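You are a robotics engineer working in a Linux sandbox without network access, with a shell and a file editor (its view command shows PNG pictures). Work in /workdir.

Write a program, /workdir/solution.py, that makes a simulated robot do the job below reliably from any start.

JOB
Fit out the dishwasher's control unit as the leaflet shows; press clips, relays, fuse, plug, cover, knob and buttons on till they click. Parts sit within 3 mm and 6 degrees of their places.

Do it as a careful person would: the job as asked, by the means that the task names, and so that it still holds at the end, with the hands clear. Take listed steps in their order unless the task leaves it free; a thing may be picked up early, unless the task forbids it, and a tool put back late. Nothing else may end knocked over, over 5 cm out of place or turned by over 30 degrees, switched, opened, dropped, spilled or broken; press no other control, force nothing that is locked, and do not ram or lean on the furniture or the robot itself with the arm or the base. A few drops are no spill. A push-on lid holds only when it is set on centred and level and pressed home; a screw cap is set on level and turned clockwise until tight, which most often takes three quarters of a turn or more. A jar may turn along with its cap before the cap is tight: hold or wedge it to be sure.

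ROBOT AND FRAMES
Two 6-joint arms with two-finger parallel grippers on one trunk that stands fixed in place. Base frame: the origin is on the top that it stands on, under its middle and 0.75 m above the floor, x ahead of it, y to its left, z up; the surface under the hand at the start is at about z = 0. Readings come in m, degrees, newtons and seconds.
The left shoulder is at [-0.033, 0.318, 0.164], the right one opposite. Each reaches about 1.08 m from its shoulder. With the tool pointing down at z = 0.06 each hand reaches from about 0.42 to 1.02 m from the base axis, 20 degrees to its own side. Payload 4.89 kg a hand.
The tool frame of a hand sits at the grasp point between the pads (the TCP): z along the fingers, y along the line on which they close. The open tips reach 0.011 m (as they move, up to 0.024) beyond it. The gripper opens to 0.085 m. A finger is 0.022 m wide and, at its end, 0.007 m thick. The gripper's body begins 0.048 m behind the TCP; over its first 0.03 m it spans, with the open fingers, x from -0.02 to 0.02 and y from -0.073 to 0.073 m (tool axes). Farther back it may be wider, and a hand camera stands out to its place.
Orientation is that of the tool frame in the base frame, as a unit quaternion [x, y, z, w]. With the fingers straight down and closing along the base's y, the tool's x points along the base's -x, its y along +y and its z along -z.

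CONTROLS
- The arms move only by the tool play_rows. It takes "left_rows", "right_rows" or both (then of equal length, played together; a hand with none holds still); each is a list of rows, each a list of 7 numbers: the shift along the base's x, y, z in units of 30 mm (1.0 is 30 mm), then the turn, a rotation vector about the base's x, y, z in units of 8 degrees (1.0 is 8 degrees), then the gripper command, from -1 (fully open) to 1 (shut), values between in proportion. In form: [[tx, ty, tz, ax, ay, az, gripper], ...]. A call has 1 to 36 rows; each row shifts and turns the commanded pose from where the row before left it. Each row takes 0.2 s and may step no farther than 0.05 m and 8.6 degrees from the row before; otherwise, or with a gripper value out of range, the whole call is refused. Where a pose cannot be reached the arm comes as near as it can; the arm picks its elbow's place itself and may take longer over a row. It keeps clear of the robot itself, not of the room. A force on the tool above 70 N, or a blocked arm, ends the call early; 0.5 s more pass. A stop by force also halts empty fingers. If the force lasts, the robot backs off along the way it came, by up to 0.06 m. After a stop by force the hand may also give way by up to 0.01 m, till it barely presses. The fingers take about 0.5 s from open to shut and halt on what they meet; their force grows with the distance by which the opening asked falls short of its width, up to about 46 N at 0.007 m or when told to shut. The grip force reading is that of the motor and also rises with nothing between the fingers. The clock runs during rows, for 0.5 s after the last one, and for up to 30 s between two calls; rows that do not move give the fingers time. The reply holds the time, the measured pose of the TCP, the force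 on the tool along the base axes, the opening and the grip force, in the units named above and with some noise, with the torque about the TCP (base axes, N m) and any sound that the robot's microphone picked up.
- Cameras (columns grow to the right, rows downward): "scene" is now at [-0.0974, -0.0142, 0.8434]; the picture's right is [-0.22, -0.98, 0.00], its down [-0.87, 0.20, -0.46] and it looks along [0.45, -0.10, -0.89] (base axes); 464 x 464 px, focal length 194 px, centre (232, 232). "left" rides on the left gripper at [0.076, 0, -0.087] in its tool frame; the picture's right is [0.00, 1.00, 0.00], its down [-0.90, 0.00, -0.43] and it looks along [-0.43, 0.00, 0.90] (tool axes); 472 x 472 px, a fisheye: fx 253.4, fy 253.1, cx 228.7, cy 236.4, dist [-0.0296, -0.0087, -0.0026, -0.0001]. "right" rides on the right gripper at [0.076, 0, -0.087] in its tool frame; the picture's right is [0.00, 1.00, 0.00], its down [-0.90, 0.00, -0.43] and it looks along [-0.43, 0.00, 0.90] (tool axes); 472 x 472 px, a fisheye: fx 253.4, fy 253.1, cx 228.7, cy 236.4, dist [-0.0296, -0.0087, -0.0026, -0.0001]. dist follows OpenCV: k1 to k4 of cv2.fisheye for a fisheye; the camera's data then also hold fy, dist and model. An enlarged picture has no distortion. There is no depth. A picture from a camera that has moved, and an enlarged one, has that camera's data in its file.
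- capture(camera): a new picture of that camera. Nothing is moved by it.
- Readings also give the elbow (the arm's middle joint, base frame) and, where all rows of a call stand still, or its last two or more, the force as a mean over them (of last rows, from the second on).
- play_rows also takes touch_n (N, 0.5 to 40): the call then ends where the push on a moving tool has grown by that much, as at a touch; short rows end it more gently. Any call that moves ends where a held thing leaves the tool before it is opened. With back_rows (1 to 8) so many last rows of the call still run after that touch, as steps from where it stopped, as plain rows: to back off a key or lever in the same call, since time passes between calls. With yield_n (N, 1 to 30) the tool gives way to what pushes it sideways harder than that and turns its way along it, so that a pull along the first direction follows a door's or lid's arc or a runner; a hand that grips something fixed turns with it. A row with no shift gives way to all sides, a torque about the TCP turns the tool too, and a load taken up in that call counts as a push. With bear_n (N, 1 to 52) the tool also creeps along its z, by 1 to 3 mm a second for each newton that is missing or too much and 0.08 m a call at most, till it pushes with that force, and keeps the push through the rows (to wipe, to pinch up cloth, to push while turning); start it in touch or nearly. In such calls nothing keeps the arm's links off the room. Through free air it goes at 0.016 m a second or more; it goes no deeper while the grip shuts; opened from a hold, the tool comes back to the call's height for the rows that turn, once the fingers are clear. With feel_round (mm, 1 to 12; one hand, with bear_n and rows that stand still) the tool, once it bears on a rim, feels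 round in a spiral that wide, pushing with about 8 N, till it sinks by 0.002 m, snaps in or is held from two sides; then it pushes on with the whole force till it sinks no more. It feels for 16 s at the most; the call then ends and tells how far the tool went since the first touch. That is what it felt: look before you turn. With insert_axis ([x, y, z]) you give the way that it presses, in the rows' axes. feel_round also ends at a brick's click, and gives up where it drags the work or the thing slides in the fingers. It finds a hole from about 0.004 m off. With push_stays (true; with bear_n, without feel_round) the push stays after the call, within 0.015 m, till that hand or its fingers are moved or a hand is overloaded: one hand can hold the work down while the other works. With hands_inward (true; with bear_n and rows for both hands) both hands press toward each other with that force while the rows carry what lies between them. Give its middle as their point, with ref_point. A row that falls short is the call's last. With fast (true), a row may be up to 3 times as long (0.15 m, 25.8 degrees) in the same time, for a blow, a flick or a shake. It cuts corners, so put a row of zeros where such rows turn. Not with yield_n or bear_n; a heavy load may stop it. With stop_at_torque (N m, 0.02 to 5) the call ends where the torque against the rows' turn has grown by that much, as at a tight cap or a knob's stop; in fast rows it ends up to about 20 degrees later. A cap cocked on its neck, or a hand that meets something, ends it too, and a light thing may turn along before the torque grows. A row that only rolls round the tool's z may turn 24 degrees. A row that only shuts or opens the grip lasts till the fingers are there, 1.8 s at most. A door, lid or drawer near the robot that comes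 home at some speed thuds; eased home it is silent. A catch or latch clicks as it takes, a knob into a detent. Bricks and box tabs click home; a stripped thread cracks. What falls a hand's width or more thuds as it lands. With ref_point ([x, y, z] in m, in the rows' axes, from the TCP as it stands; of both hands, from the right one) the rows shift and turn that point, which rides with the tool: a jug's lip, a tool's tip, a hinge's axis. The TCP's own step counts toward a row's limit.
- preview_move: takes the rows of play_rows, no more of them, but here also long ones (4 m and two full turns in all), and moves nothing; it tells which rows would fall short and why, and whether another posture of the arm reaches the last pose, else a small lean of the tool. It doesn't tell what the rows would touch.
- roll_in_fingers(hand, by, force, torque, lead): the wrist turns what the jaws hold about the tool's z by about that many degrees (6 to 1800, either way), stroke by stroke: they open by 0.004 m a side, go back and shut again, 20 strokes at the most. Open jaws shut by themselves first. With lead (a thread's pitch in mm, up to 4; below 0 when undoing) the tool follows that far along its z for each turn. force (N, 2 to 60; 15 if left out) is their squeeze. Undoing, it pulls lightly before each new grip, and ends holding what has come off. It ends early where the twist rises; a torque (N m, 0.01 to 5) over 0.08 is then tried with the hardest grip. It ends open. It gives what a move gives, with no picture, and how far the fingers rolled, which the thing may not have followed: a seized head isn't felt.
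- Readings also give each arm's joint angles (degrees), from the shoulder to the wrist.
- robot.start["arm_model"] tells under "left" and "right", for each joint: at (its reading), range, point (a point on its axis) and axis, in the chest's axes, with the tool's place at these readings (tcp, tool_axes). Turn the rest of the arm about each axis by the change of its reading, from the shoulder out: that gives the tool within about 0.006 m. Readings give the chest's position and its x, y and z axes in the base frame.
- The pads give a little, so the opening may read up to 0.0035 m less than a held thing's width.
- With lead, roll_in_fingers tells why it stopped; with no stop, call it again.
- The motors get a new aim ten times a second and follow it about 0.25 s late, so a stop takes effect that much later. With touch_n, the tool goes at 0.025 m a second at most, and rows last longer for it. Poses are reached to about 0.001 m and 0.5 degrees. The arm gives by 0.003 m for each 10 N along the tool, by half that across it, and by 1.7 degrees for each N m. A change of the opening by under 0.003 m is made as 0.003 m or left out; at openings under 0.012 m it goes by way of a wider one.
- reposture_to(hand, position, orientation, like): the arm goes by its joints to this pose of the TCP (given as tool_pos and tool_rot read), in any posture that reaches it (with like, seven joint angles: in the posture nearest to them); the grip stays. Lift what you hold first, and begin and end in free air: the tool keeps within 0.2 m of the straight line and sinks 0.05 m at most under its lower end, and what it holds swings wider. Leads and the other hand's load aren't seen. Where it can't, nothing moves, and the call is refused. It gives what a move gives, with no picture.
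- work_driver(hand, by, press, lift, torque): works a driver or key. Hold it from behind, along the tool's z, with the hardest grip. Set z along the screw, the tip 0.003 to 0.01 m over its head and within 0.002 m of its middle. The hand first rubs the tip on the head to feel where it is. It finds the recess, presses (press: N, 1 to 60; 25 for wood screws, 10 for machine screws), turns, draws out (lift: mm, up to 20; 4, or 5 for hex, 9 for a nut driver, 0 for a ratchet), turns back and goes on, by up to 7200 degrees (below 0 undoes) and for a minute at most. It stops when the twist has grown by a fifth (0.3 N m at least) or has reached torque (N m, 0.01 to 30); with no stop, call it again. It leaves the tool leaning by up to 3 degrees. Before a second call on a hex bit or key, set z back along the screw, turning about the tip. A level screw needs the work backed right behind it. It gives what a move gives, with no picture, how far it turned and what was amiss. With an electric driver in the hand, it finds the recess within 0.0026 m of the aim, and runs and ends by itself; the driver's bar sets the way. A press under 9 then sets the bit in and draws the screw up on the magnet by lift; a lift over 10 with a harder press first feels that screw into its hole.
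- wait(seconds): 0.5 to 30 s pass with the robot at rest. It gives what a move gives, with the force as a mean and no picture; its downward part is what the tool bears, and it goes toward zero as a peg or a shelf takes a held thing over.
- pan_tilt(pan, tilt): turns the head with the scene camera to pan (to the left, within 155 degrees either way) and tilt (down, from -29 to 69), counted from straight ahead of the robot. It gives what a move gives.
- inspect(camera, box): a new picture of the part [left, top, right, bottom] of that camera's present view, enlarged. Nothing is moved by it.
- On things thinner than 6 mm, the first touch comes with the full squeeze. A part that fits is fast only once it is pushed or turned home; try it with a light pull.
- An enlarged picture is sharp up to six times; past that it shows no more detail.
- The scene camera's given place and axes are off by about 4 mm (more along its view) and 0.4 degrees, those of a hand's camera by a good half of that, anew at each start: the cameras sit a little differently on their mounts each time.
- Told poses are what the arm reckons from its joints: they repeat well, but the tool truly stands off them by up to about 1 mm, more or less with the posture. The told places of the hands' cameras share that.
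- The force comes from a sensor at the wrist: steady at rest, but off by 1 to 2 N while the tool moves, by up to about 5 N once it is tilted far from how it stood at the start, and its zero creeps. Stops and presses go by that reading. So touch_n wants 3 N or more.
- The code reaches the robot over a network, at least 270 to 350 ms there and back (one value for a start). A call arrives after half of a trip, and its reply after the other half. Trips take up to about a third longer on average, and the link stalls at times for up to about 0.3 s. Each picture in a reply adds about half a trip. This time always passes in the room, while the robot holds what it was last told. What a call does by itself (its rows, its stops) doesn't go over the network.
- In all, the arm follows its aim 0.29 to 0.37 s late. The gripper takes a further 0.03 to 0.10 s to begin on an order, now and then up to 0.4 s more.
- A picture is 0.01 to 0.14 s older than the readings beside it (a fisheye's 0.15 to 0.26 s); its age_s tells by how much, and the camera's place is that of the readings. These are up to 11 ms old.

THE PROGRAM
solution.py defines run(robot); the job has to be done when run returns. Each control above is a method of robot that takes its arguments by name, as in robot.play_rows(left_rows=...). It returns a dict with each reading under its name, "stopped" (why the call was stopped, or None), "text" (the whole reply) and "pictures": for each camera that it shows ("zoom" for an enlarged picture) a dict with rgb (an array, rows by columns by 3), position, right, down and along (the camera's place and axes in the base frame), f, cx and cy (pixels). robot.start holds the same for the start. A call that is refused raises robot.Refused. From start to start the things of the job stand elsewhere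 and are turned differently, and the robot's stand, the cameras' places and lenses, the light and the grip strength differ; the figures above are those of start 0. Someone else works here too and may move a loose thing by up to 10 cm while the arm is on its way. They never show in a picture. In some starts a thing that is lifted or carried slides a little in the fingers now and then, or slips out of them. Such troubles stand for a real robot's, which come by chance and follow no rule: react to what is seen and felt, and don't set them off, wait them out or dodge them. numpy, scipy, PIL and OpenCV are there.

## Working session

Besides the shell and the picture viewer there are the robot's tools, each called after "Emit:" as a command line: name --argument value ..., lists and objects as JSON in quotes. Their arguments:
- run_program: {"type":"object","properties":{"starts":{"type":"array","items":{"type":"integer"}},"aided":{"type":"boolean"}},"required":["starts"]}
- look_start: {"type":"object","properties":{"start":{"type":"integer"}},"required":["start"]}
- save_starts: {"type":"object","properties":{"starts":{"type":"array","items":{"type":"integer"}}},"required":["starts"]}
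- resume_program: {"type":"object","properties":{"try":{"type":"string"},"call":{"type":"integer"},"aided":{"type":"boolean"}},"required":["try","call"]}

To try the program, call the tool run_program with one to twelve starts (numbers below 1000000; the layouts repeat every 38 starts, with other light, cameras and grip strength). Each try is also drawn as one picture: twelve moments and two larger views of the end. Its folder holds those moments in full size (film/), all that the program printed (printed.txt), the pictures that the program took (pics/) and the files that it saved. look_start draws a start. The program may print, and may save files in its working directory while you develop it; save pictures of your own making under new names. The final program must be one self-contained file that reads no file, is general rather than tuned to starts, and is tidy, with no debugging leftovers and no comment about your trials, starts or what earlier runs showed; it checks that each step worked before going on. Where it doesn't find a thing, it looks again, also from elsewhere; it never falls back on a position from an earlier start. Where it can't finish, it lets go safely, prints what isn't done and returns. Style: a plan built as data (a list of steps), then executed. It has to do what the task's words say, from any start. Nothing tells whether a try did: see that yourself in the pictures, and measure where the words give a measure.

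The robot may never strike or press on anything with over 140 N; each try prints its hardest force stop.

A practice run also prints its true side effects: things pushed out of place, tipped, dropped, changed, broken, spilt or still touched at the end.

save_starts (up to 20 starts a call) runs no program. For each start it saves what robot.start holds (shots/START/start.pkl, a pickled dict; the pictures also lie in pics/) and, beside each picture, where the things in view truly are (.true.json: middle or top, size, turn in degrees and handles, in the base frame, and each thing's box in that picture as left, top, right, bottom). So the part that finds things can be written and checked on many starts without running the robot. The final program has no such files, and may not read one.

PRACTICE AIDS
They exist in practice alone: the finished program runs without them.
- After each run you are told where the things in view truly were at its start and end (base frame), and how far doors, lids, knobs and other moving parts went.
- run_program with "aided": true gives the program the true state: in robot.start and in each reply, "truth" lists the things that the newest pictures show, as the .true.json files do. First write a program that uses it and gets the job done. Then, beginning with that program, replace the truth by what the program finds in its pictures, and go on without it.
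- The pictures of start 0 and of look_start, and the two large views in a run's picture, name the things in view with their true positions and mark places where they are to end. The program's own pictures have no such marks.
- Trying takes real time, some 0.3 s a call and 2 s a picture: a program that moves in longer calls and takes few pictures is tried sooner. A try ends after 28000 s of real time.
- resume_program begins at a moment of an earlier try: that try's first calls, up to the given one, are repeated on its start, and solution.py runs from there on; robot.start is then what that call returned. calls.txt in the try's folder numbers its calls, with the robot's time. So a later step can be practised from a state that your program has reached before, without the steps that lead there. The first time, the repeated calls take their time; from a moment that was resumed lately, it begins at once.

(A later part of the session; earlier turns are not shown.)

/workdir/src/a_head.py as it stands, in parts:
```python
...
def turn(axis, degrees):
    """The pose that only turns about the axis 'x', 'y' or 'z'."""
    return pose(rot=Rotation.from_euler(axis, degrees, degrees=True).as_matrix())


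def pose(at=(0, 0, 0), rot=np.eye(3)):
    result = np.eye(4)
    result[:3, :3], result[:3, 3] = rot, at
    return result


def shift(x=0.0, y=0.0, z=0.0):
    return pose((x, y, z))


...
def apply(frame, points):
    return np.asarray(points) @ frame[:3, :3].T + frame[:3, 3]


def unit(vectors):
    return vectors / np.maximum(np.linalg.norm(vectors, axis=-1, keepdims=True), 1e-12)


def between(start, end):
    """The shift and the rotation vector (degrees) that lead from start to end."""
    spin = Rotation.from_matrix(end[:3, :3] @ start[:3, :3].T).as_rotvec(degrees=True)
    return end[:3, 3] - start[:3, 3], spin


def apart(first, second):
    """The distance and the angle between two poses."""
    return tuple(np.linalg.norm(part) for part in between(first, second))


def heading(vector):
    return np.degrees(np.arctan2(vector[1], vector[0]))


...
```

```bash
cd /workdir && cat > src/f_arm.py <<'E'


# -------------------------------------------------------------------- arms

WIDEST = 0.085
CAMERA_ON_TOOL = pose([0.076, 0, -0.087], np.array([[0, 1, 0], [-0.9036, 0, -0.4284], [-0.4284, 0, 0.9036]]).T)


class Chain:
    """The joints of one arm."""

    def __init__(self, model, chest):
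        self.used = [i for i, axis in enumerate(model['axis']) if any(axis)]
        self.zero = np.array(model['at'])[self.used]
        self.low, self.high = np.array(model['range'])[self.used].T
        self.points = np.array(model['point'])[self.used] + chest
        self.axes = unit(np.array(model['axis'])[self.used])
        axes = Rotation.from_matrix(np.array(model['tool_axes']).T).as_matrix()
        self.tool = pose(np.array(model['tcp']) + chest, axes)

    def forward(self, joints):
        """The tool's pose, and a point and the axis of each joint."""
        turns = Rotation.from_rotvec(self.axes * (joints - self.zero)[:, None], degrees=True).as_matrix()
        frame, points, axes = np.eye(4), [], []
        for point, axis, rot in zip(self.points, self.axes, turns):
            points.append(apply(frame, point))
            axes.append(frame[:3, :3] @ axis)
            frame = frame @ pose(point - rot @ point, rot)
        return frame @ self.tool, np.array(points), np.array(axes)

    def solve(self, goal, margin=5.0):
        """The joint angles for a tool pose, elbow up, or None if it is out of reach."""
        joints = np.array([heading(goal[:3, 3] - self.points[0]) * self.axes[0, 2], 0, 110, 110, 90, 0])
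        tool, _, axes = self.forward(joints)
        joints[5] = axes[5, 2] * (heading(goal[:3, 1]) - heading(tool[:3, 1]))
        for _ in range(25):
            tool, points, axes = self.forward(joints)
            gap, spin = between(tool, goal)
            if np.linalg.norm(gap) < 1e-4 and np.linalg.norm(spin) < 0.02:
                joints[5] = (joints[5] + 180) % 360 - 180
                inside = np.all(joints > self.low + margin) and np.all(joints < self.high - margin)
                return joints if inside and 20 < joints[4] < 160 else None
            jacobian = np.hstack([np.cross(axes, tool[:3, 3] - points), axes]).T
            step = np.degrees(np.linalg.lstsq(jacobian, np.r_[gap, np.radians(spin)], rcond=1e-4)[0])
            joints = joints + step * min(1, 25 / np.abs(step).max())
        return None


def straight(start, goal, step=0.04, angle=7.0):
    """The poses that lead straight from start to goal, a row's length apart."""
    gap, spin = between(start, goal)
    count = int(max(1, np.ceil(np.linalg.norm(gap) / step), np.ceil(np.linalg.norm(spin) / angle)))
    return [pose(start[:3, 3] + gap * t, Rotation.from_rotvec(spin * t, degrees=True).as_matrix() @ start[:3, :3])
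            for t in np.arange(1, count + 1) / count]


class Arm:
    """One arm with its gripper and camera: what it reads, and its plain moves."""

    def __init__(self, robot, side):
        self.robot, self.side = robot, side
        self.chain = Chain(robot.start['arm_model'][side], np.array(robot.start['chest position']))
        self.lens = robot.start['pictures'][side]
        self.mount_error = np.eye(4)
        self.opening = WIDEST
        self.note(robot.start)

    def note(self, reply):
        self.reply = reply
        self.tool = pose(reply[self.side + '_tool_pos'], Rotation.from_quat(reply[self.side + '_tool_rot']).as_matrix())
        self.joints = np.array(reply[self.side + '_joint angles'])[self.chain.used]
        self.gap = reply[self.side + '_finger_gap']
        self.force = np.array(reply[self.side + '_force'])

    def rows(self, poses):
        steps = [between(a, b) for a, b in zip([self.tool] + poses, poses)]
        grip = float(np.clip(1 - 2 * self.opening / WIDEST, -1, 1))
        return {self.side + '_rows': [[*(gap / 0.03).tolist(), *(spin / 8).tolist(), grip] for gap, spin in steps]}

    def play(self, poses, **options):
        """Moves through the poses; returns why it was stopped, if it was."""
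        for first in range(0, len(poses), 36):
            self.note(self.robot.play_rows(**self.rows(poses[first:first + 36]), **options))
            if self.reply['stopped']:
                break
        return self.reply['stopped']

    def reaches(self, poses):
        """Whether the robot itself says that it can move through the poses."""
        every = int(np.ceil(len(poses) / 36))
        try:
            return 'every row is in reach' in self.robot.preview_move(**self.rows(poses[::-every][::-1]))
        except self.robot.Refused:
            return False

    def sweep(self, start, goal):
        """The poses from start to goal, turning the way round that the wrist allows."""
        first, last = self.chain.solve(start, margin=-5), self.chain.solve(goal)
        if first is None or last is None:
            return None
        if np.array_equal(start[:3, :3], self.tool[:3, :3]):
            first[5] += 360 * round((self.joints[5] - first[5]) / 360)
        way = np.linspace(0, 1, 2 + int(np.abs(last - first).max() / 30))[1:-1]
        stops = [start] + [pose(start[:3, 3] * (1 - t) + goal[:3, 3] * t,
                                self.chain.forward(first + t * (last - first))[0][:3, :3]) for t in way] + [goal]
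        return [step for a, b in zip(stops, stops[1:]) for step in straight(a, b)]

    def set_opening(self, opening):
        self.opening = opening
        self.play([self.tool] * 3)

    def picture(self, point, radius):
        """An enlarged picture of the ball about a point."""
        local = apply(inv(self.tool @ CAMERA_ON_TOOL), point)
        ball = local + radius * np.vstack([np.eye(3), -np.eye(3)])
        off_axis = np.arctan2(np.hypot(ball[:, 0], ball[:, 1]), ball[:, 2])[:, None]
        bent = off_axis * (1 + self.lens['dist'][0] * off_axis ** 2 + self.lens['dist'][1] * off_axis ** 4)
        pixels = unit(ball[:, :2]) * bent * self.lens['f'] + [self.lens['cx'], self.lens['cy']]
        width = len(self.lens['rgb'])
        size = int(np.clip(np.ptp(pixels, axis=0).max(), width / 6, width * 0.7))
        left, top = np.clip((pixels.min(0) + pixels.max(0) - size) / 2, 0, width - size).astype(int).tolist()
        return self.robot.inspect(camera=self.side, box=[left, top, left + size, top + size])['pictures']['zoom']
E
cat > build.py <<'E'
import glob,sys
src=''.join(open(f).read() for f in sorted(glob.glob('/workdir/src/*.py')))
open('/workdir/dev/core.py','w').write(src)
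if len(sys.argv)>1 and sys.argv[1]=='final': open('/workdir/solution.py','w').write(src)
E
python build.py
cat > solution.py <<'E'
import sys; sys.path.insert(0,'/workdir/dev')
from core import *
import pickle
np.set_printoptions(suppress=True,linewidth=200,precision=2)
def run(robot):
    L,R=Arm(robot,'left'),Arm(robot,'right')
    log=[]
    def go(a,T,still=2):
        p=a.sweep(a.tool,T)
        if p is None: print('no ik',T[:3,3]); return False
        if not a.reaches(p): print('not reached',a.side,T[:3,3]); return False
        s=a.play(p+[T]*still)
        if s: print('stopped',s)
        return True
    def shot(a,tag,P,rad):
        log.append((tag,a.side,a.tool.copy(),a.picture(np.array(P),rad),a.gap))
    tr={t['name']:t for t in robot.start['truth']}
    go(R,shift(.38,-.42,.32)@DOWN)
    for P in ((.2,-.42,0),(.4,-.42,0)): shot(R,'survey',P,.15)
    go(L,shift(.38,.25,.32)@DOWN)
    for P in ((.2,.25,0),(.4,.25,0)): shot(L,'survey',P,.15)
    go(R,shift(.38,-.2,.32)@DOWN)
    for P in ((.2,-.2,0),(.4,-.2,0)): shot(R,'survey',P,.15)
    go(R,shift(.4,-.62,.32)@DOWN)
    go(L,shift(.38,.03,.32)@DOWN)
    for P in ((.2,.03,0),(.4,.03,0)): shot(L,'survey',P,.15)
    pickle.dump((log,robot.start['truth']),open('log.pkl','wb'))
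    if 'control housing' not in tr: return
    h=tr['control housing']; b=tr['control unit parts board']
    H=shift(*h['centre'][:2],.009)@turn('z',h['yaw']); N=shift(*b['centre'][:2])@turn('z',b['yaw'])@HOUSING_ON_BOARD
    if apart(H,N)[0]<.05: return
    for s,f in ((1,0),(-1,0),(1,180),(-1,180)):
        G=shift(0,s*.062,.010+.0235)@turn('z',f)@DOWN
        if all(L.chain.solve(X@G) is not None for X in (H,N)): break
    up=shift(z=.06)
    L.opening=.022; go(L,up@H@G)
    for k in range(3):
        T=up@H@G; print('err',between(T,L.tool)[0]*1000,between(T,L.tool)[1]); L.play([T]*2)
    for k in range(3):
        T=L.tool.copy(); L.play([T]*2); print('still',between(T,L.tool)[0]*1000,between(T,L.tool)[1])
    print(L.play(straight(L.tool,H@G,.005),touch_n=6)); print('err',between(H@G,L.tool)[0]*1000)
    L.set_opening(0); print(L.reply['text'])
    L.play(straight(L.tool,up@H@G,.01)+[up@H@G]*3); print(L.reply['text'])
    go(L,up@N@G)
    print(L.play(straight(L.tool,shift(z=-.003)@N@G,.005),touch_n=5)); print('err',between(N@G,L.tool)[0]*1000); print(L.reply['text'])
    L.set_opening(.022); L.play(straight(L.tool,up@up@N@G))
E
echo ok
```

```text
ok
```

Emit:
run_program --starts '[1]' --aided true

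```text
start 1: the program ran to its end; ended at 20 s after 18 calls; force stops 0; side effects: none; picture: runs/008_start1/film.png
truly, at the start (base frame, m): control housing middle [0.231, -0.015, 0.026], turned 171.0 degrees; circuit card middle [0.162, 0.168, 0.035], turned 98.0 degrees; white clip middle [0.429, -0.279, 0.007], turned 84.0 degrees; white clip middle [0.377, -0.293, 0.016], turned -141.0 degrees; blue relay middle [0.381, 0.272, 0.018], turned -23.0 degrees; blue relay middle [0.476, 0.169, 0.009], turned -76.0 degrees; orange relay middle [0.42, 0.14, 0.02], turned 148.0 degrees; fuse middle [0.488, 0.098, 0.007], turned 14.0 degrees; coding plug middle [0.381, -0.027, 0.023], turned -90.0 degrees; control cover middle [0.264, -0.274, 0.036], turned -90.0 degrees; program knob middle [0.381, -0.109, 0.019], turned -90.0 degrees; green button middle [0.381, -0.179, 0.017], turned -90.0 degrees; red button middle [0.438, -0.162, 0.008], turned 56.0 degrees; teal napkin middle [0.419, -0.506, 0.019], its own corners [[0.491, -0.514, 0.002], [0.465, -0.587, 0.001], [0.424, -0.536, 0.049], [0.442, -0.422, 0.001]], 26% lying open; control unit leaflet middle [0.572, -0.144, 0.133], turned -88.0 degrees; control unit parts board middle [0.306, -0.029, 0.009], turned -90.0 degrees
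truly, at the end (base frame, m): control housing middle [0.231, -0.015, 0.026], turned 171.0 degrees; circuit card middle [0.162, 0.168, 0.035], turned 98.0 degrees; white clip middle [0.429, -0.279, 0.007], turned 84.0 degrees; white clip middle [0.377, -0.293, 0.016], turned -141.0 degrees; blue relay middle [0.381, 0.272, 0.018], turned -23.0 degrees; blue relay middle [0.476, 0.169, 0.009], turned -76.0 degrees; orange relay middle [0.42, 0.14, 0.02], turned 148.0 degrees; fuse middle [0.488, 0.098, 0.007], turned 14.0 degrees; coding plug middle [0.381, -0.027, 0.023], turned -90.0 degrees; control cover middle [0.264, -0.274, 0.036], turned -90.0 degrees; program knob middle [0.381, -0.109, 0.019], turned -90.0 degrees; green button middle [0.381, -0.179, 0.017], turned -90.0 degrees; red button middle [0.438, -0.162, 0.008], turned 56.0 degrees; teal napkin middle [0.419, -0.506, 0.019], its own corners [[0.491, -0.514, 0.002], [0.465, -0.587, 0.001], [0.424, -0.536, 0.049], [0.442, -0.422, 0.001]], 26% lying open; control unit parts board middle [0.306, -0.029, 0.009], turned -90.0 degrees; control unit leaflet middle [0.572, -0.144, 0.133], turned -88.0 degrees
```

```bash
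cd /workdir && cat runs/008_start1/printed.txt | cut -c1-300; python - <<'E'
import pickle,numpy as np,cv2
log,tr=pickle.load(open('/workdir/runs/008_start1/log.pkl','rb'))
print([t['name'] for t in tr]); print([round(l[3]['f']) for l in log])
ims=[np.uint8(l[3]['rgb']) for l in log]
cv2.imwrite('/workdir/v/a.png',np.vstack([np.hstack([ims[i] for i in r]) for r in((4,0,6,2),(5,1,7,3))])[:,:,::-1])
E
```

```text
['control housing', 'circuit card', 'white clip', 'white clip', 'blue relay', 'blue relay', 'orange relay', 'fuse', 'coding plug', 'control cover', 'program knob', 'green button', 'red button', 'teal napkin', 'control unit leaflet', 'control unit parts board']
[332, 577, 332, 582, 332, 582, 332, 582]
```

View /workdir/v/a.png

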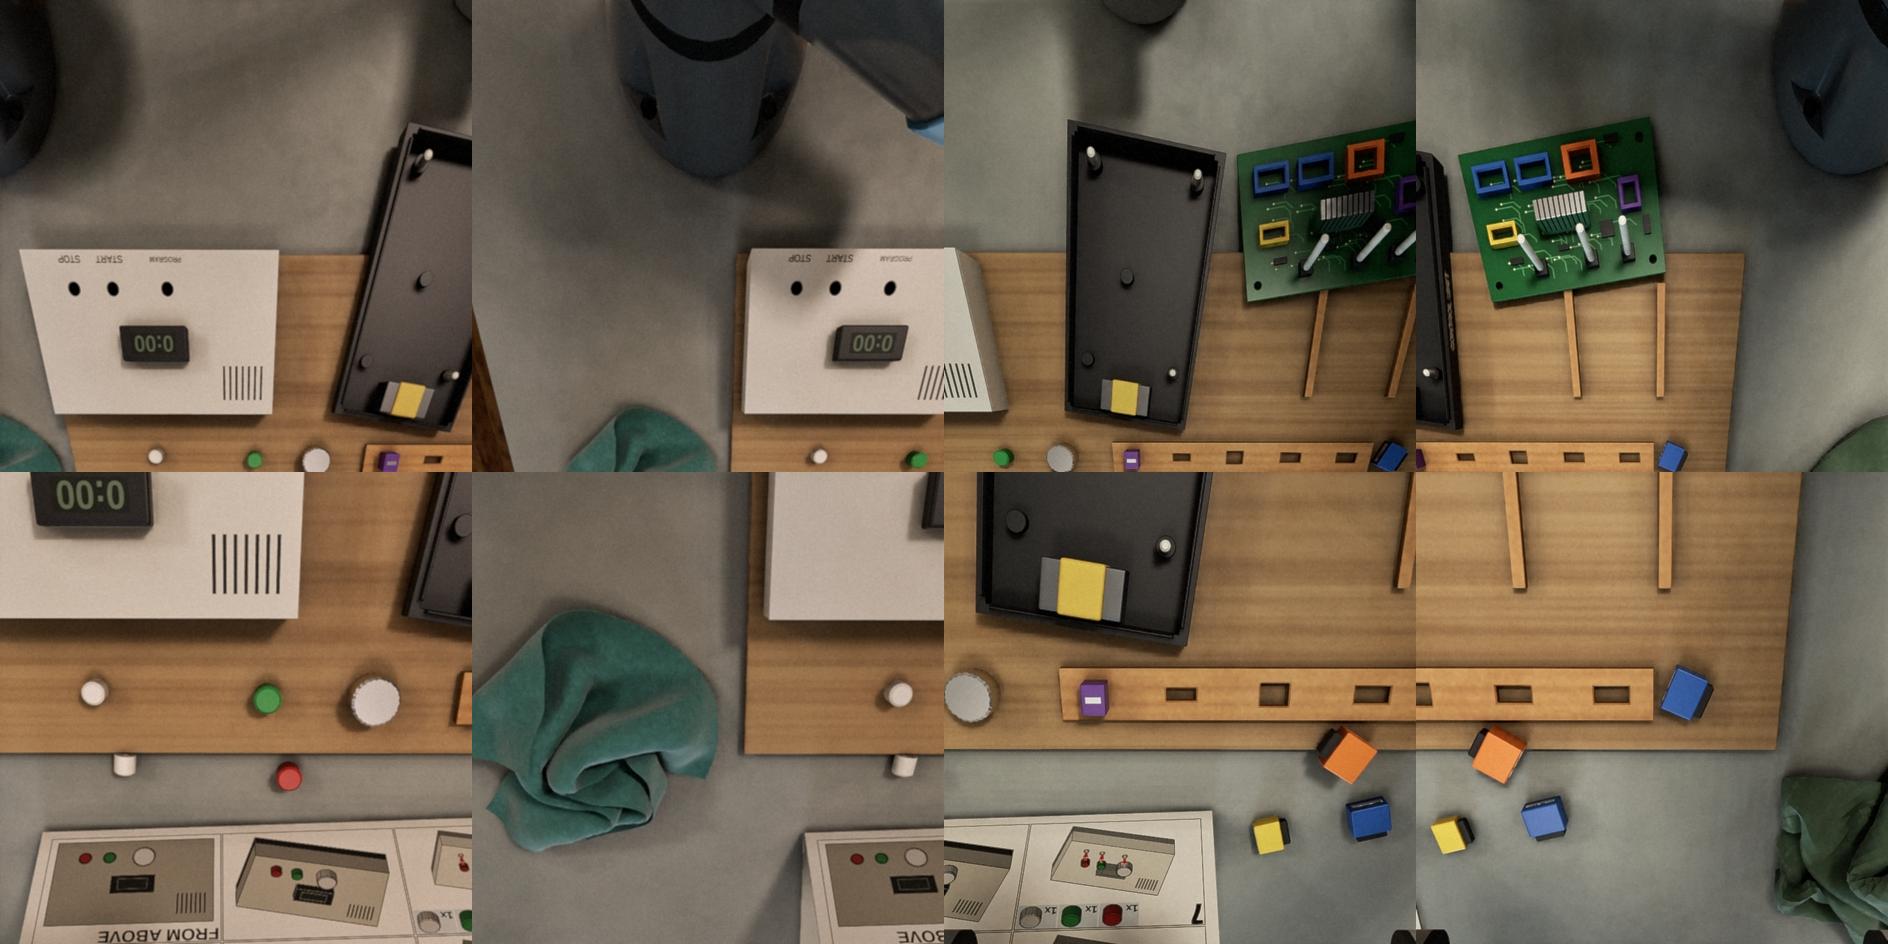

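```bash
cd /workdir && sed -i "s/    if apart(H,N)\[0\]<.05: return/    if abs(h['yaw']-171)>1.5: return/" solution.py && python - <<'E'
import pickle
T=pickle.load(open('/workdir/truth.pkl','rb'))
for k in range(38):
    print(k,[(t['name'][:6],t['tilt']) for t in T[k] if t.get('tilt',0) not in (0,90) or (t.get('tilt',0)==90 and ('clip' in t['name'] or 'red' in t['name']))])
E
```

```text
0 [('red bu', 180)]
1 [('contro', 1), ('circui', 9), ('white ', 90)]
2 [('contro', 2), ('circui', 6)]
3 [('contro', 2), ('circui', 9), ('blue r', 97)]
4 [('contro', 2), ('white ', 90)]
5 [('circui', 12), ('orange', 101)]
6 [('contro', 3), ('circui', 6)]
7 []
8 [('contro', 1), ('white ', 90)]
9 []
10 [('circui', 9)]
11 [('orange', 122), ('fuse', 106)]
12 [('contro', 2), ('orange', 56), ('fuse', 119)]
13 [('contro', 1), ('circui', 6), ('red bu', 180)]
14 [('contro', 3), ('circui', 7), ('white ', 89)]
15 [('contro', 4), ('circui', 12), ('white ', 90)]
16 [('contro', 3), ('circui', 7)]
17 [('red bu', 90)]
18 [('contro', 3), ('blue r', 80)]
19 [('contro', 2)]
20 [('red bu', 89)]
21 [('circui', 8)]
22 [('circui', 13), ('blue r', 86)]
23 [('contro', 2), ('blue r', 97), ('orange', 102)]
24 [('contro', 2), ('orange', 65)]
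25 [('contro', 3), ('circui', 10), ('orange', 77)]
26 [('contro', 2)]
27 [('contro', 4), ('circui', 9), ('white ', 180)]
28 [('contro', 3), ('fuse', 85)]
29 [('contro', 5), ('circui', 9)]
30 [('contro', 3), ('circui', 8), ('blue r', 79), ('red bu', 90)]
31 [('contro', 1)]
32 [('contro', 3), ('circui', 9), ('white ', 180)]
33 [('contro', 3), ('orange', 65), ('red bu', 180)]
34 [('contro', 3), ('circui', 7)]
35 [('circui', 9)]
36 [('circui', 10)]
37 [('orange', 61)]
```

Emit:
run_program --starts '[1,4,7,13,16,22,26,35]' --aided true

```text
start 1: the program ran to its end; ended at 55 s after 34 calls; force stops 0; side effects: none; picture: runs/009_start1/film.png
truly, at the start (base frame, m): control housing middle [0.231, -0.015, 0.026], turned 171.0 degrees; circuit card middle [0.162, 0.168, 0.035], turned 98.0 degrees; white clip middle [0.429, -0.279, 0.007], turned 84.0 degrees; white clip middle [0.377, -0.293, 0.016], turned -141.0 degrees; blue relay middle [0.381, 0.272, 0.018], turned -23.0 degrees; blue relay middle [0.476, 0.169, 0.009], turned -76.0 degrees; orange relay middle [0.42, 0.14, 0.02], turned 148.0 degrees; fuse middle [0.488, 0.098, 0.007], turned 14.0 degrees; coding plug middle [0.381, -0.027, 0.023], turned -90.0 degrees; control cover middle [0.264, -0.274, 0.036], turned -90.0 degrees; program knob middle [0.381, -0.109, 0.019], turned -90.0 degrees; green button middle [0.381, -0.179, 0.017], turned -90.0 degrees; red button middle [0.438, -0.162, 0.008], turned 56.0 degrees; teal napkin middle [0.419, -0.506, 0.019], its own corners [[0.491, -0.514, 0.002], [0.465, -0.587, 0.001], [0.424, -0.536, 0.049], [0.442, -0.422, 0.001]], 26% lying open; control unit leaflet middle [0.572, -0.144, 0.133], turned -88.0 degrees; control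 unit parts board middle [0.306, -0.029, 0.009], turned -90.0 degrees
truly, at the end (base frame, m): control housing middle [0.264, -0.02, 0.028], turned -90.0 degrees; circuit card middle [0.16, 0.17, 0.035], turned 99.0 degrees; white clip middle [0.429, -0.279, 0.007], turned 84.0 degrees; white clip middle [0.377, -0.293, 0.016], turned -141.0 degrees; blue relay middle [0.381, 0.272, 0.018], turned -23.0 degrees; blue relay middle [0.476, 0.169, 0.009], turned -76.0 degrees; orange relay middle [0.42, 0.14, 0.02], turned 149.0 degrees; fuse middle [0.488, 0.098, 0.007], turned 14.0 degrees; coding plug middle [0.381, -0.027, 0.023], turned -90.0 degrees; control cover middle [0.264, -0.274, 0.036], turned -90.0 degrees; program knob middle [0.381, -0.109, 0.019], turned -90.0 degrees; green button middle [0.381, -0.179, 0.017], turned -90.0 degrees; red button middle [0.438, -0.162, 0.008], turned 56.0 degrees; control unit parts board middle [0.306, -0.029, 0.009], turned -90.0 degrees; control unit leaflet middle [0.572, -0.144, 0.133], turned -88.0 degrees; teal napkin middle [0.419, -0.506, 0.019], its own corners [[0.491, -0.514, 0.002], [0.465, -0.587, 0.001], [0.424, -0.536, 0.049], [0.442, -0.422, 0.001]], 26% lying open
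 [0.0, 0.4, -0.3]
right_mean force: [0.01, 0.51, -0.03]
right_ft_torque: [-0.06, 0.0, 0.0]
right_finger_gap: 0.0851
right_finger_force: 0.0
right_joint angles: [-50.2, -16.3, 0.0, 107.8, 91.3, 90.3, -50.7]
right_elbow: [-0.011, -0.3242, 0.5721]
left joints allow a turn about the tool's z of: [40.0, -300.0]
chest position: [-0.0001, -0.0, 0.1641]
chest axes: [[1.0, 0.0, 0.0], [0.0, 1.0, 0.0], [0.0, 0.0, 1.0]]
head pan, tilt: [-2.9, 60.8]
clock: 43.3
left_tool_pos: [0.2217, -0.0765, 0.1023]
left_tool_rot: [0.997, -0.078, 0.0, 0.001]
left_force: [-0.7, 0.3, -6.5]
left_mean force: [-0.63, 0.34, -6.45]
left_ft_torque: [-0.41, 0.08, -0.01]
left_finger_gap: 0.0059
left_finger_force: 51.5
left_joint angles: [57.1, 12.3, 0.0, 114.6, 126.9, 89.9, -131.8]
left_elbow: [0.1029, 0.34, 0.5791]
right_tool_pos: [0.4002, -0.6207, 0.3195]
right_tool_rot: [-0.004, 1.0, 0.0, -0.004]
right_force: [0.0, 0.5, 0.1]
right_mean force: [0.01, 0.55, 0.03]
right_ft_torque: [-0.07, -0.01, -0.01]
right_finger_gap: 0.0851
right_finger_force: 0.1
right_joint angles: [-50.2, -16.3, 0.0, 107.8, 91.3, 90.3, -50.7]
right_elbow: [-0.011, -0.3242, 0.5721]
left joints allow a turn about the tool's z of: [40.0, -300.0]
chest position: [-0.0001, -0.0, 0.1641]
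chest axes: [[1.0, 0.0, -0.0001], [0.0, 1.0, 0.0], [0.0001, 0.0, 1.0]]
head pan, tilt: [-2.9, 60.8]
stopped in row 13 (left hand): the force on the tool changed by as much as was asked; the commanded pose now lies on the row's line, as far along as the tool got
err [-0.3 -0.4  4.4]
clock: 51.5
left_tool_pos: [0.3257, -0.0194, 0.0469]
left_tool_rot: [0.706, 0.708, -0.005, -0.001]
left_force: [-0.8, 0.4, -5.8]
left_ft_torque: [-0.21, -0.47, 0.01]
left_finger_gap: 0.0059
left_finger_force: 51.3
left_joint angles: [43.5, 16.8, 0.0, 119.1, 135.7, 89.5, -46.5]
left_elbow: [0.1441, 0.3301, 0.5709]
right_tool_pos: [0.4002, -0.6208, 0.3195]
right_tool_rot: [-0.004, 1.0, 0.0, -0.004]
right_force: [0.3, 0.4, 0.0]
right_ft_torque: [-0.07, 0.04, -0.01]
right_finger_gap: 0.0851
right_finger_force: 0.0
right_joint angles: [-50.2, -16.3, 0.0, 107.8, 91.3, 90.3, -50.7]
right_elbow: [-0.011, -0.3242, 0.5721]
left joints allow a turn about the tool's z of: [120.0, -220.0]
chest position: [-0.0001, -0.0, 0.1641]
chest axes: [[1.0, 0.0, 0.0], [0.0, 1.0, 0.0], [0.0, 0.0, 1.0]]
head pan, tilt: [-2.9, 60.8]
stopped in row 13 (left hand): the force on the tool changed by as much as was asked; the commanded pose now lies on the row's line, as far along as the tool got

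start 4: the program ran to its end; ended at 19 s after 18 calls; force stops 0; side effects: none; picture: runs/009_start4/film.png
truly, at the start (base frame, m): control housing middle [0.224, -0.155, 0.026], turned 162.0 degrees; circuit card middle [0.233, 0.12, 0.044], turned 150.0 degrees; white clip middle [0.413, -0.416, 0.016], turned -84.0 degrees; white clip middle [0.441, -0.381, 0.007], turned -83.0 degrees; blue relay middle [0.412, 0.162, 0.018], turned -81.0 degrees; blue relay middle [0.424, -0.115, 0.018], turned -97.0 degrees; orange relay middle [0.44, -0.255, 0.011], turned -177.0 degrees; fuse middle [0.444, -0.186, 0.007], turned -118.0 degrees; coding plug middle [0.383, -0.126, 0.023], turned -90.0 degrees; control cover middle [0.267, -0.373, 0.036], turned -90.0 degrees; program knob middle [0.384, -0.208, 0.019], turned -90.0 degrees; green button middle [0.384, -0.278, 0.017], turned -90.0 degrees; red button middle [0.467, -0.125, 0.008], turned 79.0 degrees; control unit leaflet middle [0.616, -0.215, 0.133], turned -92.0 degrees; control unit parts board middle [0.308, -0.128, 0.009], turned -90.0 degrees; teal napkin middle [0.419, -0.606, 0.019], its own corners [[0.491, -0.614, 0.002], [0.465, -0.687, 0.001], [0.424, -0.636, 0.049], [0.442, -0.522, 0.001]], 26% lying open
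truly, at the end (base frame, m): control housing middle [0.224, -0.155, 0.026], turned 162.0 degrees; circuit card middle [0.233, 0.12, 0.044], turned 150.0 degrees; white clip middle [0.413, -0.416, 0.016], turned -84.0 degrees; white clip middle [0.441, -0.381, 0.007], turned -83.0 degrees; blue relay middle [0.412, 0.162, 0.018], turned -81.0 degrees; blue relay middle [0.424, -0.115, 0.018], turned -97.0 degrees; orange relay middle [0.44, -0.255, 0.011], turned -177.0 degrees; fuse middle [0.444, -0.186, 0.007], turned -118.0 degrees; coding plug middle [0.383, -0.126, 0.023], turned -90.0 degrees; control cover middle [0.267, -0.373, 0.036], turned -90.0 degrees; program knob middle [0.384, -0.208, 0.019], turned -90.0 degrees; green button middle [0.384, -0.278, 0.017], turned -90.0 degrees; red button middle [0.467, -0.125, 0.008], turned 79.0 degrees; teal napkin middle [0.419, -0.606, 0.019], its own corners [[0.491, -0.614, 0.002], [0.465, -0.687, 0.001], [0.424, -0.636, 0.049], [0.442, -0.522, 0.001]], 26% lying open; control unit parts board middle [0.308, -0.128, 0.009], turned -90.0 degrees; control unit leaflet middle [0.616, -0.215, 0.133], turned -92.0 degrees

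start 7: the program ran to its end; ended at 20 s after 18 calls; force stops 0; side effects: none; picture: runs/009_start7/film.png
truly, at the start (base frame, m): control housing middle [0.266, -0.119, 0.028], turned -90.0 degrees; circuit card middle [0.223, 0.102, 0.044], turned 89.0 degrees; white clip middle [0.422, -0.418, 0.016], turned -95.0 degrees; white clip middle [0.414, -0.387, 0.016], turned 130.0 degrees; blue relay middle [0.347, 0.147, 0.018], turned 95.0 degrees; blue relay middle [0.471, 0.042, 0.009], turned 143.0 degrees; orange relay middle [0.454, -0.225, 0.011], turned -14.0 degrees; fuse middle [0.454, -0.101, 0.007], turned -59.0 degrees; coding plug middle [0.383, -0.127, 0.023], turned -90.0 degrees; control cover middle [0.266, -0.374, 0.036], turned -90.0 degrees; program knob middle [0.383, -0.209, 0.019], turned -90.0 degrees; green button middle [0.383, -0.279, 0.017], turned -90.0 degrees; red button middle [0.439, -0.328, 0.008], turned 125.0 degrees; control unit leaflet middle [0.612, -0.144, 0.133], turned -90.0 degrees; control unit parts board middle [0.308, -0.129, 0.009], turned -90.0 degrees; teal napkin middle [0.419, -0.606, 0.019], its own corners [[0.491, -0.614, 0.002], [0.465, -0.687, 0.001], [0.424, -0.636, 0.049], [0.442, -0.522, 0.001]], 26% lying open
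truly, at the end (base frame, m): control housing middle [0.266, -0.119, 0.028], turned -90.0 degrees; circuit card middle [0.223, 0.102, 0.044], turned 89.0 degrees; white clip middle [0.422, -0.418, 0.016], turned -95.0 degrees; white clip middle [0.414, -0.387, 0.016], turned 130.0 degrees; blue relay middle [0.347, 0.147, 0.018], turned 95.0 degrees; blue relay middle [0.471, 0.042, 0.009], turned 143.0 degrees; orange relay middle [0.454, -0.225, 0.011], turned -14.0 degrees; fuse middle [0.454, -0.101, 0.007], turned -59.0 degrees; coding plug middle [0.383, -0.127, 0.023], turned -90.0 degrees; control cover middle [0.266, -0.374, 0.036], turned -90.0 degrees; program knob middle [0.383, -0.209, 0.019], turned -90.0 degrees; green button middle [0.383, -0.279, 0.017], turned -90.0 degrees; red button middle [0.439, -0.328, 0.008], turned 125.0 degrees; teal napkin middle [0.419, -0.606, 0.019], its own corners [[0.491, -0.614, 0.002], [0.465, -0.687, 0.001], [0.424, -0.636, 0.049], [0.442, -0.522, 0.001]], 26% lying open; control unit parts board middle [0.308, -0.129, 0.009], turned -90.0 degrees; control unit leaflet middle [0.612, -0.144, 0.133], turned -90.0 degrees

start 13: the program ran to its end; ended at 21 s after 18 calls; force stops 0; side effects: none; picture: runs/009_start13/film.png
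truly, at the start (base frame, m): control housing middle [0.213, -0.082, 0.027], turned 137.0 degrees; circuit card middle [0.221, 0.19, 0.041], turned 2.0 degrees; white clip middle [0.395, -0.403, 0.016], turned 131.0 degrees; white clip middle [0.361, -0.41, 0.016], turned 42.0 degrees; blue relay middle [0.412, 0.178, 0.018], turned 162.0 degrees; blue relay middle [0.446, 0.047, 0.009], turned 38.0 degrees; orange relay middle [0.44, -0.159, 0.015], turned 123.0 degrees; fuse middle [0.449, -0.21, 0.007], turned 70.0 degrees; coding plug middle [0.385, -0.128, 0.023], turned -90.0 degrees; control cover middle [0.268, -0.375, 0.036], turned -90.0 degrees; program knob middle [0.385, -0.21, 0.019], turned -90.0 degrees; green button middle [0.385, -0.28, 0.017], turned -90.0 degrees; red button middle [0.454, -0.289, 0.008], turned 165.0 degrees; control unit leaflet middle [0.586, -0.176, 0.133], turned -88.0 degrees; teal napkin middle [0.42, -0.605, 0.019], its own corners [[0.491, -0.613, 0.002], [0.465, -0.687, 0.001], [0.424, -0.636, 0.049], [0.442, -0.522, 0.001]], 26% lying open; control unit parts board middle [0.31, -0.13, 0.009], turned -90.0 degrees
truly, at the end (base frame, m): control housing middle [0.213, -0.082, 0.027], turned 137.0 degrees; circuit card middle [0.221, 0.19, 0.041], turned 2.0 degrees; white clip middle [0.395, -0.403, 0.016], turned 131.0 degrees; white clip middle [0.361, -0.41, 0.016], turned 42.0 degrees; blue relay middle [0.412, 0.178, 0.018], turned 162.0 degrees; blue relay middle [0.446, 0.047, 0.009], turned 38.0 degrees; orange relay middle [0.44, -0.159, 0.015], turned 123.0 degrees; fuse middle [0.449, -0.21, 0.007], turned 70.0 degrees; coding plug middle [0.385, -0.128, 0.023], turned -90.0 degrees; control cover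 middle [0.268, -0.375, 0.036], turned -90.0 degrees; program knob middle [0.385, -0.21, 0.019], turned -90.0 degrees; green button middle [0.385, -0.28, 0.017], turned -90.0 degrees; red button middle [0.454, -0.289, 0.008], turned 165.0 degrees; teal napkin middle [0.42, -0.605, 0.019], its own corners [[0.491, -0.613, 0.002], [0.465, -0.687, 0.001], [0.424, -0.636, 0.049], [0.442, -0.522, 0.001]], 26% lying open; control unit parts board middle [0.31, -0.13, 0.009], turned -90.0 degrees; control unit leaflet middle [0.586, -0.176, 0.133], turned -88.0 degrees

start 16: the program ran to its end; ended at 20 s after 18 calls; force stops 0; side effects: none; picture: runs/009_start16/film.png
truly, at the start (base frame, m): control housing middle [0.206, -0.097, 0.026], turned 30.0 degrees; circuit card middle [0.177, 0.119, 0.039], turned -16.0 degrees; white clip middle [0.419, -0.423, 0.016], turned -15.0 degrees; white clip middle [0.433, -0.358, 0.007], turned 133.0 degrees; blue relay middle [0.35, 0.127, 0.018], turned -20.0 degrees; blue relay middle [0.349, 0.076, 0.018], turned 14.0 degrees; orange relay middle [0.419, -0.279, 0.02], turned 102.0 degrees; fuse middle [0.472, -0.231, 0.007], turned -54.0 degrees; coding plug middle [0.385, -0.128, 0.023], turned -90.0 degrees; control cover middle [0.268, -0.375, 0.036], turned -90.0 degrees; program knob middle [0.385, -0.21, 0.019], turned -90.0 degrees; green button middle [0.385, -0.28, 0.017], turned -90.0 degrees; red button middle [0.478, -0.172, 0.008], turned 179.0 degrees; control unit leaflet middle [0.614, -0.097, 0.133], turned -88.0 degrees; teal napkin middle [0.419, -0.606, 0.019], its own corners [[0.491, -0.614, 0.002], [0.465, -0.687, 0.001], [0.424, -0.636, 0.049], [0.442, -0.522,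 0.001]], 26% lying open; control unit parts board middle [0.31, -0.13, 0.009], turned -90.0 degrees
truly, at the end (base frame, m): control housing middle [0.206, -0.097, 0.026], turned 30.0 degrees; circuit card middle [0.177, 0.119, 0.039], turned -16.0 degrees; white clip middle [0.419, -0.423, 0.016], turned -15.0 degrees; white clip middle [0.433, -0.358, 0.007], turned 133.0 degrees; blue relay middle [0.35, 0.127, 0.018], turned -20.0 degrees; blue relay middle [0.349, 0.076, 0.018], turned 14.0 degrees; orange relay middle [0.419, -0.279, 0.02], turned 102.0 degrees; fuse middle [0.472, -0.231, 0.007], turned -54.0 degrees; coding plug middle [0.385, -0.128, 0.023], turned -90.0 degrees; control cover middle [0.268, -0.375, 0.036], turned -90.0 degrees; program knob middle [0.385, -0.21, 0.019], turned -90.0 degrees; green button middle [0.385, -0.28, 0.017], turned -90.0 degrees; red button middle [0.478, -0.172, 0.008], turned 179.0 degrees; teal napkin middle [0.419, -0.606, 0.019], its own corners [[0.491, -0.614, 0.002], [0.465, -0.687, 0.001], [0.424, -0.636, 0.049], [0.442, -0.522, 0.001]], 26% lying open; control unit leaflet middle [0.614, -0.097, 0.133], turned -88.0 degrees; control unit parts board middle [0.31, -0.13, 0.009], turned -90.0 degrees

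start 22: the program ran to its end; ended at 20 s after 18 calls; force stops 0; side effects: none; picture: runs/009_start22/film.png
truly, at the start (base frame, m): control housing middle [0.268, -0.12, 0.028], turned -90.0 degrees; circuit card middle [0.208, 0.133, 0.042], turned 99.0 degrees; white clip middle [0.418, -0.403, 0.016], turned -177.0 degrees; white clip middle [0.418, -0.355, 0.016], turned -46.0 degrees; blue relay middle [0.433, 0.175, 0.015], turned -170.0 degrees; blue relay middle [0.448, 0.047, 0.009], turned -2.0 degrees; orange relay middle [0.42, -0.15, 0.02], turned 98.0 degrees; fuse middle [0.478, -0.039, 0.007], turned -145.0 degrees; coding plug middle [0.385, -0.128, 0.023], turned -90.0 degrees; control cover middle [0.268, -0.375, 0.036], turned -90.0 degrees; program knob middle [0.385, -0.21, 0.019], turned -90.0 degrees; green button middle [0.385, -0.28, 0.017], turned -90.0 degrees; red button middle [0.486, -0.294, 0.008], turned 121.0 degrees; control unit leaflet middle [0.616, -0.069, 0.133], turned -91.0 degrees; control unit parts board middle [0.31, -0.13, 0.009], turned -90.0 degrees; teal napkin middle [0.419, -0.606, 0.019], its own corners [[0.491, -0.614, 0.002], [0.465, -0.687, 0.001], [0.424, -0.636, 0.049], [0.442, -0.522, 0.001]], 26% lying open
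truly, at the end (base frame, m): control housing middle [0.268, -0.12, 0.028], turned -90.0 degrees; circuit card middle [0.208, 0.133, 0.042], turned 99.0 degrees; white clip middle [0.418, -0.403, 0.016], turned -177.0 degrees; white clip middle [0.418, -0.355, 0.016], turned -46.0 degrees; blue relay middle [0.433, 0.175, 0.015], turned -170.0 degrees; blue relay middle [0.448, 0.047, 0.009], turned -2.0 degrees; orange relay middle [0.42, -0.15, 0.02], turned 98.0 degrees; fuse middle [0.478, -0.039, 0.007], turned -145.0 degrees; coding plug middle [0.385, -0.128, 0.023], turned -90.0 degrees; control cover middle [0.268, -0.375, 0.036], turned -90.0 degrees; program knob middle [0.385, -0.21, 0.019], turned -90.0 degrees; green button middle [0.385, -0.28, 0.017], turned -90.0 degrees; red button middle [0.486, -0.294, 0.008], turned 121.0 degrees; teal napkin middle [0.419, -0.606, 0.019], its own corners [[0.491, -0.614, 0.002], [0.465, -0.687, 0.001], [0.424, -0.636, 0.049], [0.442, -0.522, 0.001]], 26% lying open; control unit leaflet middle [0.616, -0.069, 0.133], turned -91.0 degrees; control unit parts board middle [0.31, -0.13, 0.009], turned -90.0 degrees

start 26: the program ran to its end; ended at 19 s after 18 calls; force stops 0; side effects: none; picture: runs/009_start26/film.png
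truly, at the start (base frame, m): control housing middle [0.196, -0.043, 0.025], turned 173.0 degrees; circuit card middle [0.221, 0.144, 0.044], turned -160.0 degrees; white clip middle [0.385, -0.33, 0.016], turned -90.0 degrees; white clip middle [0.434, -0.343, 0.007], turned -19.0 degrees; blue relay middle [0.406, 0.234, 0.018], turned -56.0 degrees; blue relay middle [0.424, 0.098, 0.018], turned 44.0 degrees; orange relay middle [0.441, -0.114, 0.015], turned 28.0 degrees; fuse middle [0.452, -0.014, 0.007], turned 62.0 degrees; coding plug middle [0.385, -0.078, 0.023], turned -90.0 degrees; control cover middle [0.268, -0.325, 0.036], turned -90.0 degrees; program knob middle [0.385, -0.16, 0.019], turned -90.0 degrees; green button middle [0.385, -0.23, 0.017], turned -90.0 degrees; red button middle [0.441, -0.183, 0.008], turned -135.0 degrees; control unit leaflet middle [0.602, -0.101, 0.133], turned -85.0 degrees; teal napkin middle [0.42, -0.555, 0.019], its own corners [[0.491, -0.563, 0.002], [0.465, -0.637, 0.001], [0.424, -0.586, 0.049], [0.442, -0.472, 0.001]], 26% lying open; control unit parts board middle [0.31, -0.08, 0.009], turned -90.0 degrees
truly, at the end (base frame, m): control housing middle [0.196, -0.043, 0.025], turned 173.0 degrees; circuit card middle [0.221, 0.144, 0.044], turned -160.0 degrees; white clip middle [0.385, -0.33, 0.016], turned -90.0 degrees; white clip middle [0.434, -0.343, 0.007], turned -19.0 degrees; blue relay middle [0.406, 0.234, 0.018], turned -56.0 degrees; blue relay middle [0.424, 0.098, 0.018], turned 44.0 degrees; orange relay middle [0.441, -0.114, 0.015], turned 28.0 degrees; fuse middle [0.452, -0.014, 0.007], turned 62.0 degrees; coding plug middle [0.385, -0.078, 0.023], turned -90.0 degrees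; control cover middle [0.268, -0.325, 0.036], turned -90.0 degrees; program knob middle [0.385, -0.16, 0.019], turned -90.0 degrees; green button middle [0.385, -0.23, 0.017], turned -90.0 degrees; red button middle [0.441, -0.183, 0.008], turned -135.0 degrees; teal napkin middle [0.42, -0.555, 0.019], its own corners [[0.491, -0.563, 0.002], [0.465, -0.637, 0.001], [0.424, -0.586, 0.049], [0.442, -0.472, 0.001]], 26% lying open; control unit parts board middle [0.31, -0.08, 0.009], turned -90.0 degrees; control unit leaflet middle [0.602, -0.101, 0.133], turned -85.0 degrees

start 35: the program ran to its end; ended at 20 s after 18 calls; force stops 0; side effects: none; picture: runs/009_start35/film.png
truly, at the start (base frame, m): control housing middle [0.268, -0.12, 0.028], turned -90.0 degrees; circuit card middle [0.199, 0.164, 0.041], turned -26.0 degrees; white clip middle [0.419, -0.352, 0.016], turned -35.0 degrees; white clip middle [0.361, -0.385, 0.016], turned -31.0 degrees; blue relay middle [0.346, 0.095, 0.018], turned -6.0 degrees; blue relay middle [0.329, 0.018, 0.018], turned 30.0 degrees; orange relay middle [0.456, -0.272, 0.011], turned -159.0 degrees; fuse middle [0.478, -0.144, 0.007], turned 18.0 degrees; coding plug middle [0.385, -0.128, 0.023], turned -90.0 degrees; control cover middle [0.268, -0.375, 0.036], turned -90.0 degrees; program knob middle [0.385, -0.21, 0.019], turned -90.0 degrees; green button middle [0.385, -0.28, 0.017], turned -90.0 degrees; red button middle [0.487, -0.34, 0.008], turned -176.0 degrees; control unit leaflet middle [0.619, -0.153, 0.133], turned -87.0 degrees; teal napkin middle [0.419, -0.606, 0.019], its own corners [[0.491, -0.614, 0.002], [0.465, -0.687, 0.001], [0.424, -0.636, 0.049],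 [0.442, -0.522, 0.001]], 26% lying open; control unit parts board middle [0.31, -0.13, 0.009], turned -90.0 degrees
truly, at the end (base frame, m): control housing middle [0.268, -0.12, 0.028], turned -90.0 degrees; circuit card middle [0.199, 0.164, 0.041], turned -26.0 degrees; white clip middle [0.419, -0.352, 0.016], turned -35.0 degrees; white clip middle [0.361, -0.385, 0.016], turned -31.0 degrees; blue relay middle [0.346, 0.095, 0.018], turned -6.0 degrees; blue relay middle [0.329, 0.018, 0.018], turned 30.0 degrees; orange relay middle [0.456, -0.272, 0.011], turned -159.0 degrees; fuse middle [0.478, -0.144, 0.007], turned 18.0 degrees; coding plug middle [0.385, -0.128, 0.023], turned -90.0 degrees; control cover middle [0.268, -0.375, 0.036], turned -90.0 degrees; program knob middle [0.385, -0.21, 0.019], turned -90.0 degrees; green button middle [0.385, -0.28, 0.017], turned -90.0 degrees; red button middle [0.487, -0.34, 0.008], turned -176.0 degrees; teal napkin middle [0.419, -0.606, 0.019], its own corners [[0.491, -0.614, 0.002], [0.465, -0.687, 0.001], [0.424, -0.636, 0.049], [0.442, -0.522, 0.001]], 26% lying open; control unit parts board middle [0.31, -0.13, 0.009], turned -90.0 degrees; control unit leaflet middle [0.619, -0.153, 0.133], turned -87.0 degrees
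```

```bash
cd /workdir && grep -n "^err\|^still\|None\|not reach\|no ik" runs/009_start1/printed.txt | cut -c1-150; grep -A8 "^clock" runs/009_start1/printed.txt | head -9; python - <<'E'
import pickle,numpy as np,cv2
rows=[]
for k in (4,7,13,16,22,26,35):
    log,tr=pickle.load(open(f'/workdir/runs/009_start{k}/log.pkl','rb'))
    rows.append(np.hstack([cv2.resize(np.uint8(log[i][3]['rgb']),(236,236),interpolation=cv2.INTER_AREA) for i in (0,4,6,2,1,5,7,3)]))
cv2.imwrite('/workdir/v/a.png',np.vstack(rows)[:,:,::-1])
E
```

```text
1:err [-0.1   0.84 -1.7 ] [ 0.33 -0.14  0.17]
2:err [-0.3   0.24  0.4 ] [-0.24 -0.1   0.17]
3:err [-0.1   0.24  0.2 ] [-0.31  0.48 -0.4 ]
4:still [0. 0. 0.] [0. 0. 0.]
5:still [0. 0. 0.] [0. 0. 0.]
6:still [0. 0. 0.] [0. 0. 0.]
7:None
8:err [ 0.4  -0.26  0.8 ]
56:err [-0.3 -0.4  4.4]
clock: 40.5
left_tool_pos: [0.2214, -0.0763, 0.0433]
left_tool_rot: [0.997, -0.078, 0.001, 0.0]
left_force: [-1.6, 1.1, 2.2]
left_mean force: [-1.19, 0.36, 0.85]
left_ft_torque: [0.07, 0.15, -0.02]
left_finger_gap: 0.0059
left_finger_force: 51.3
left_joint angles: [57.1, 18.2, 0.0, 117.9, 136.1, 90.0, -131.8]
```

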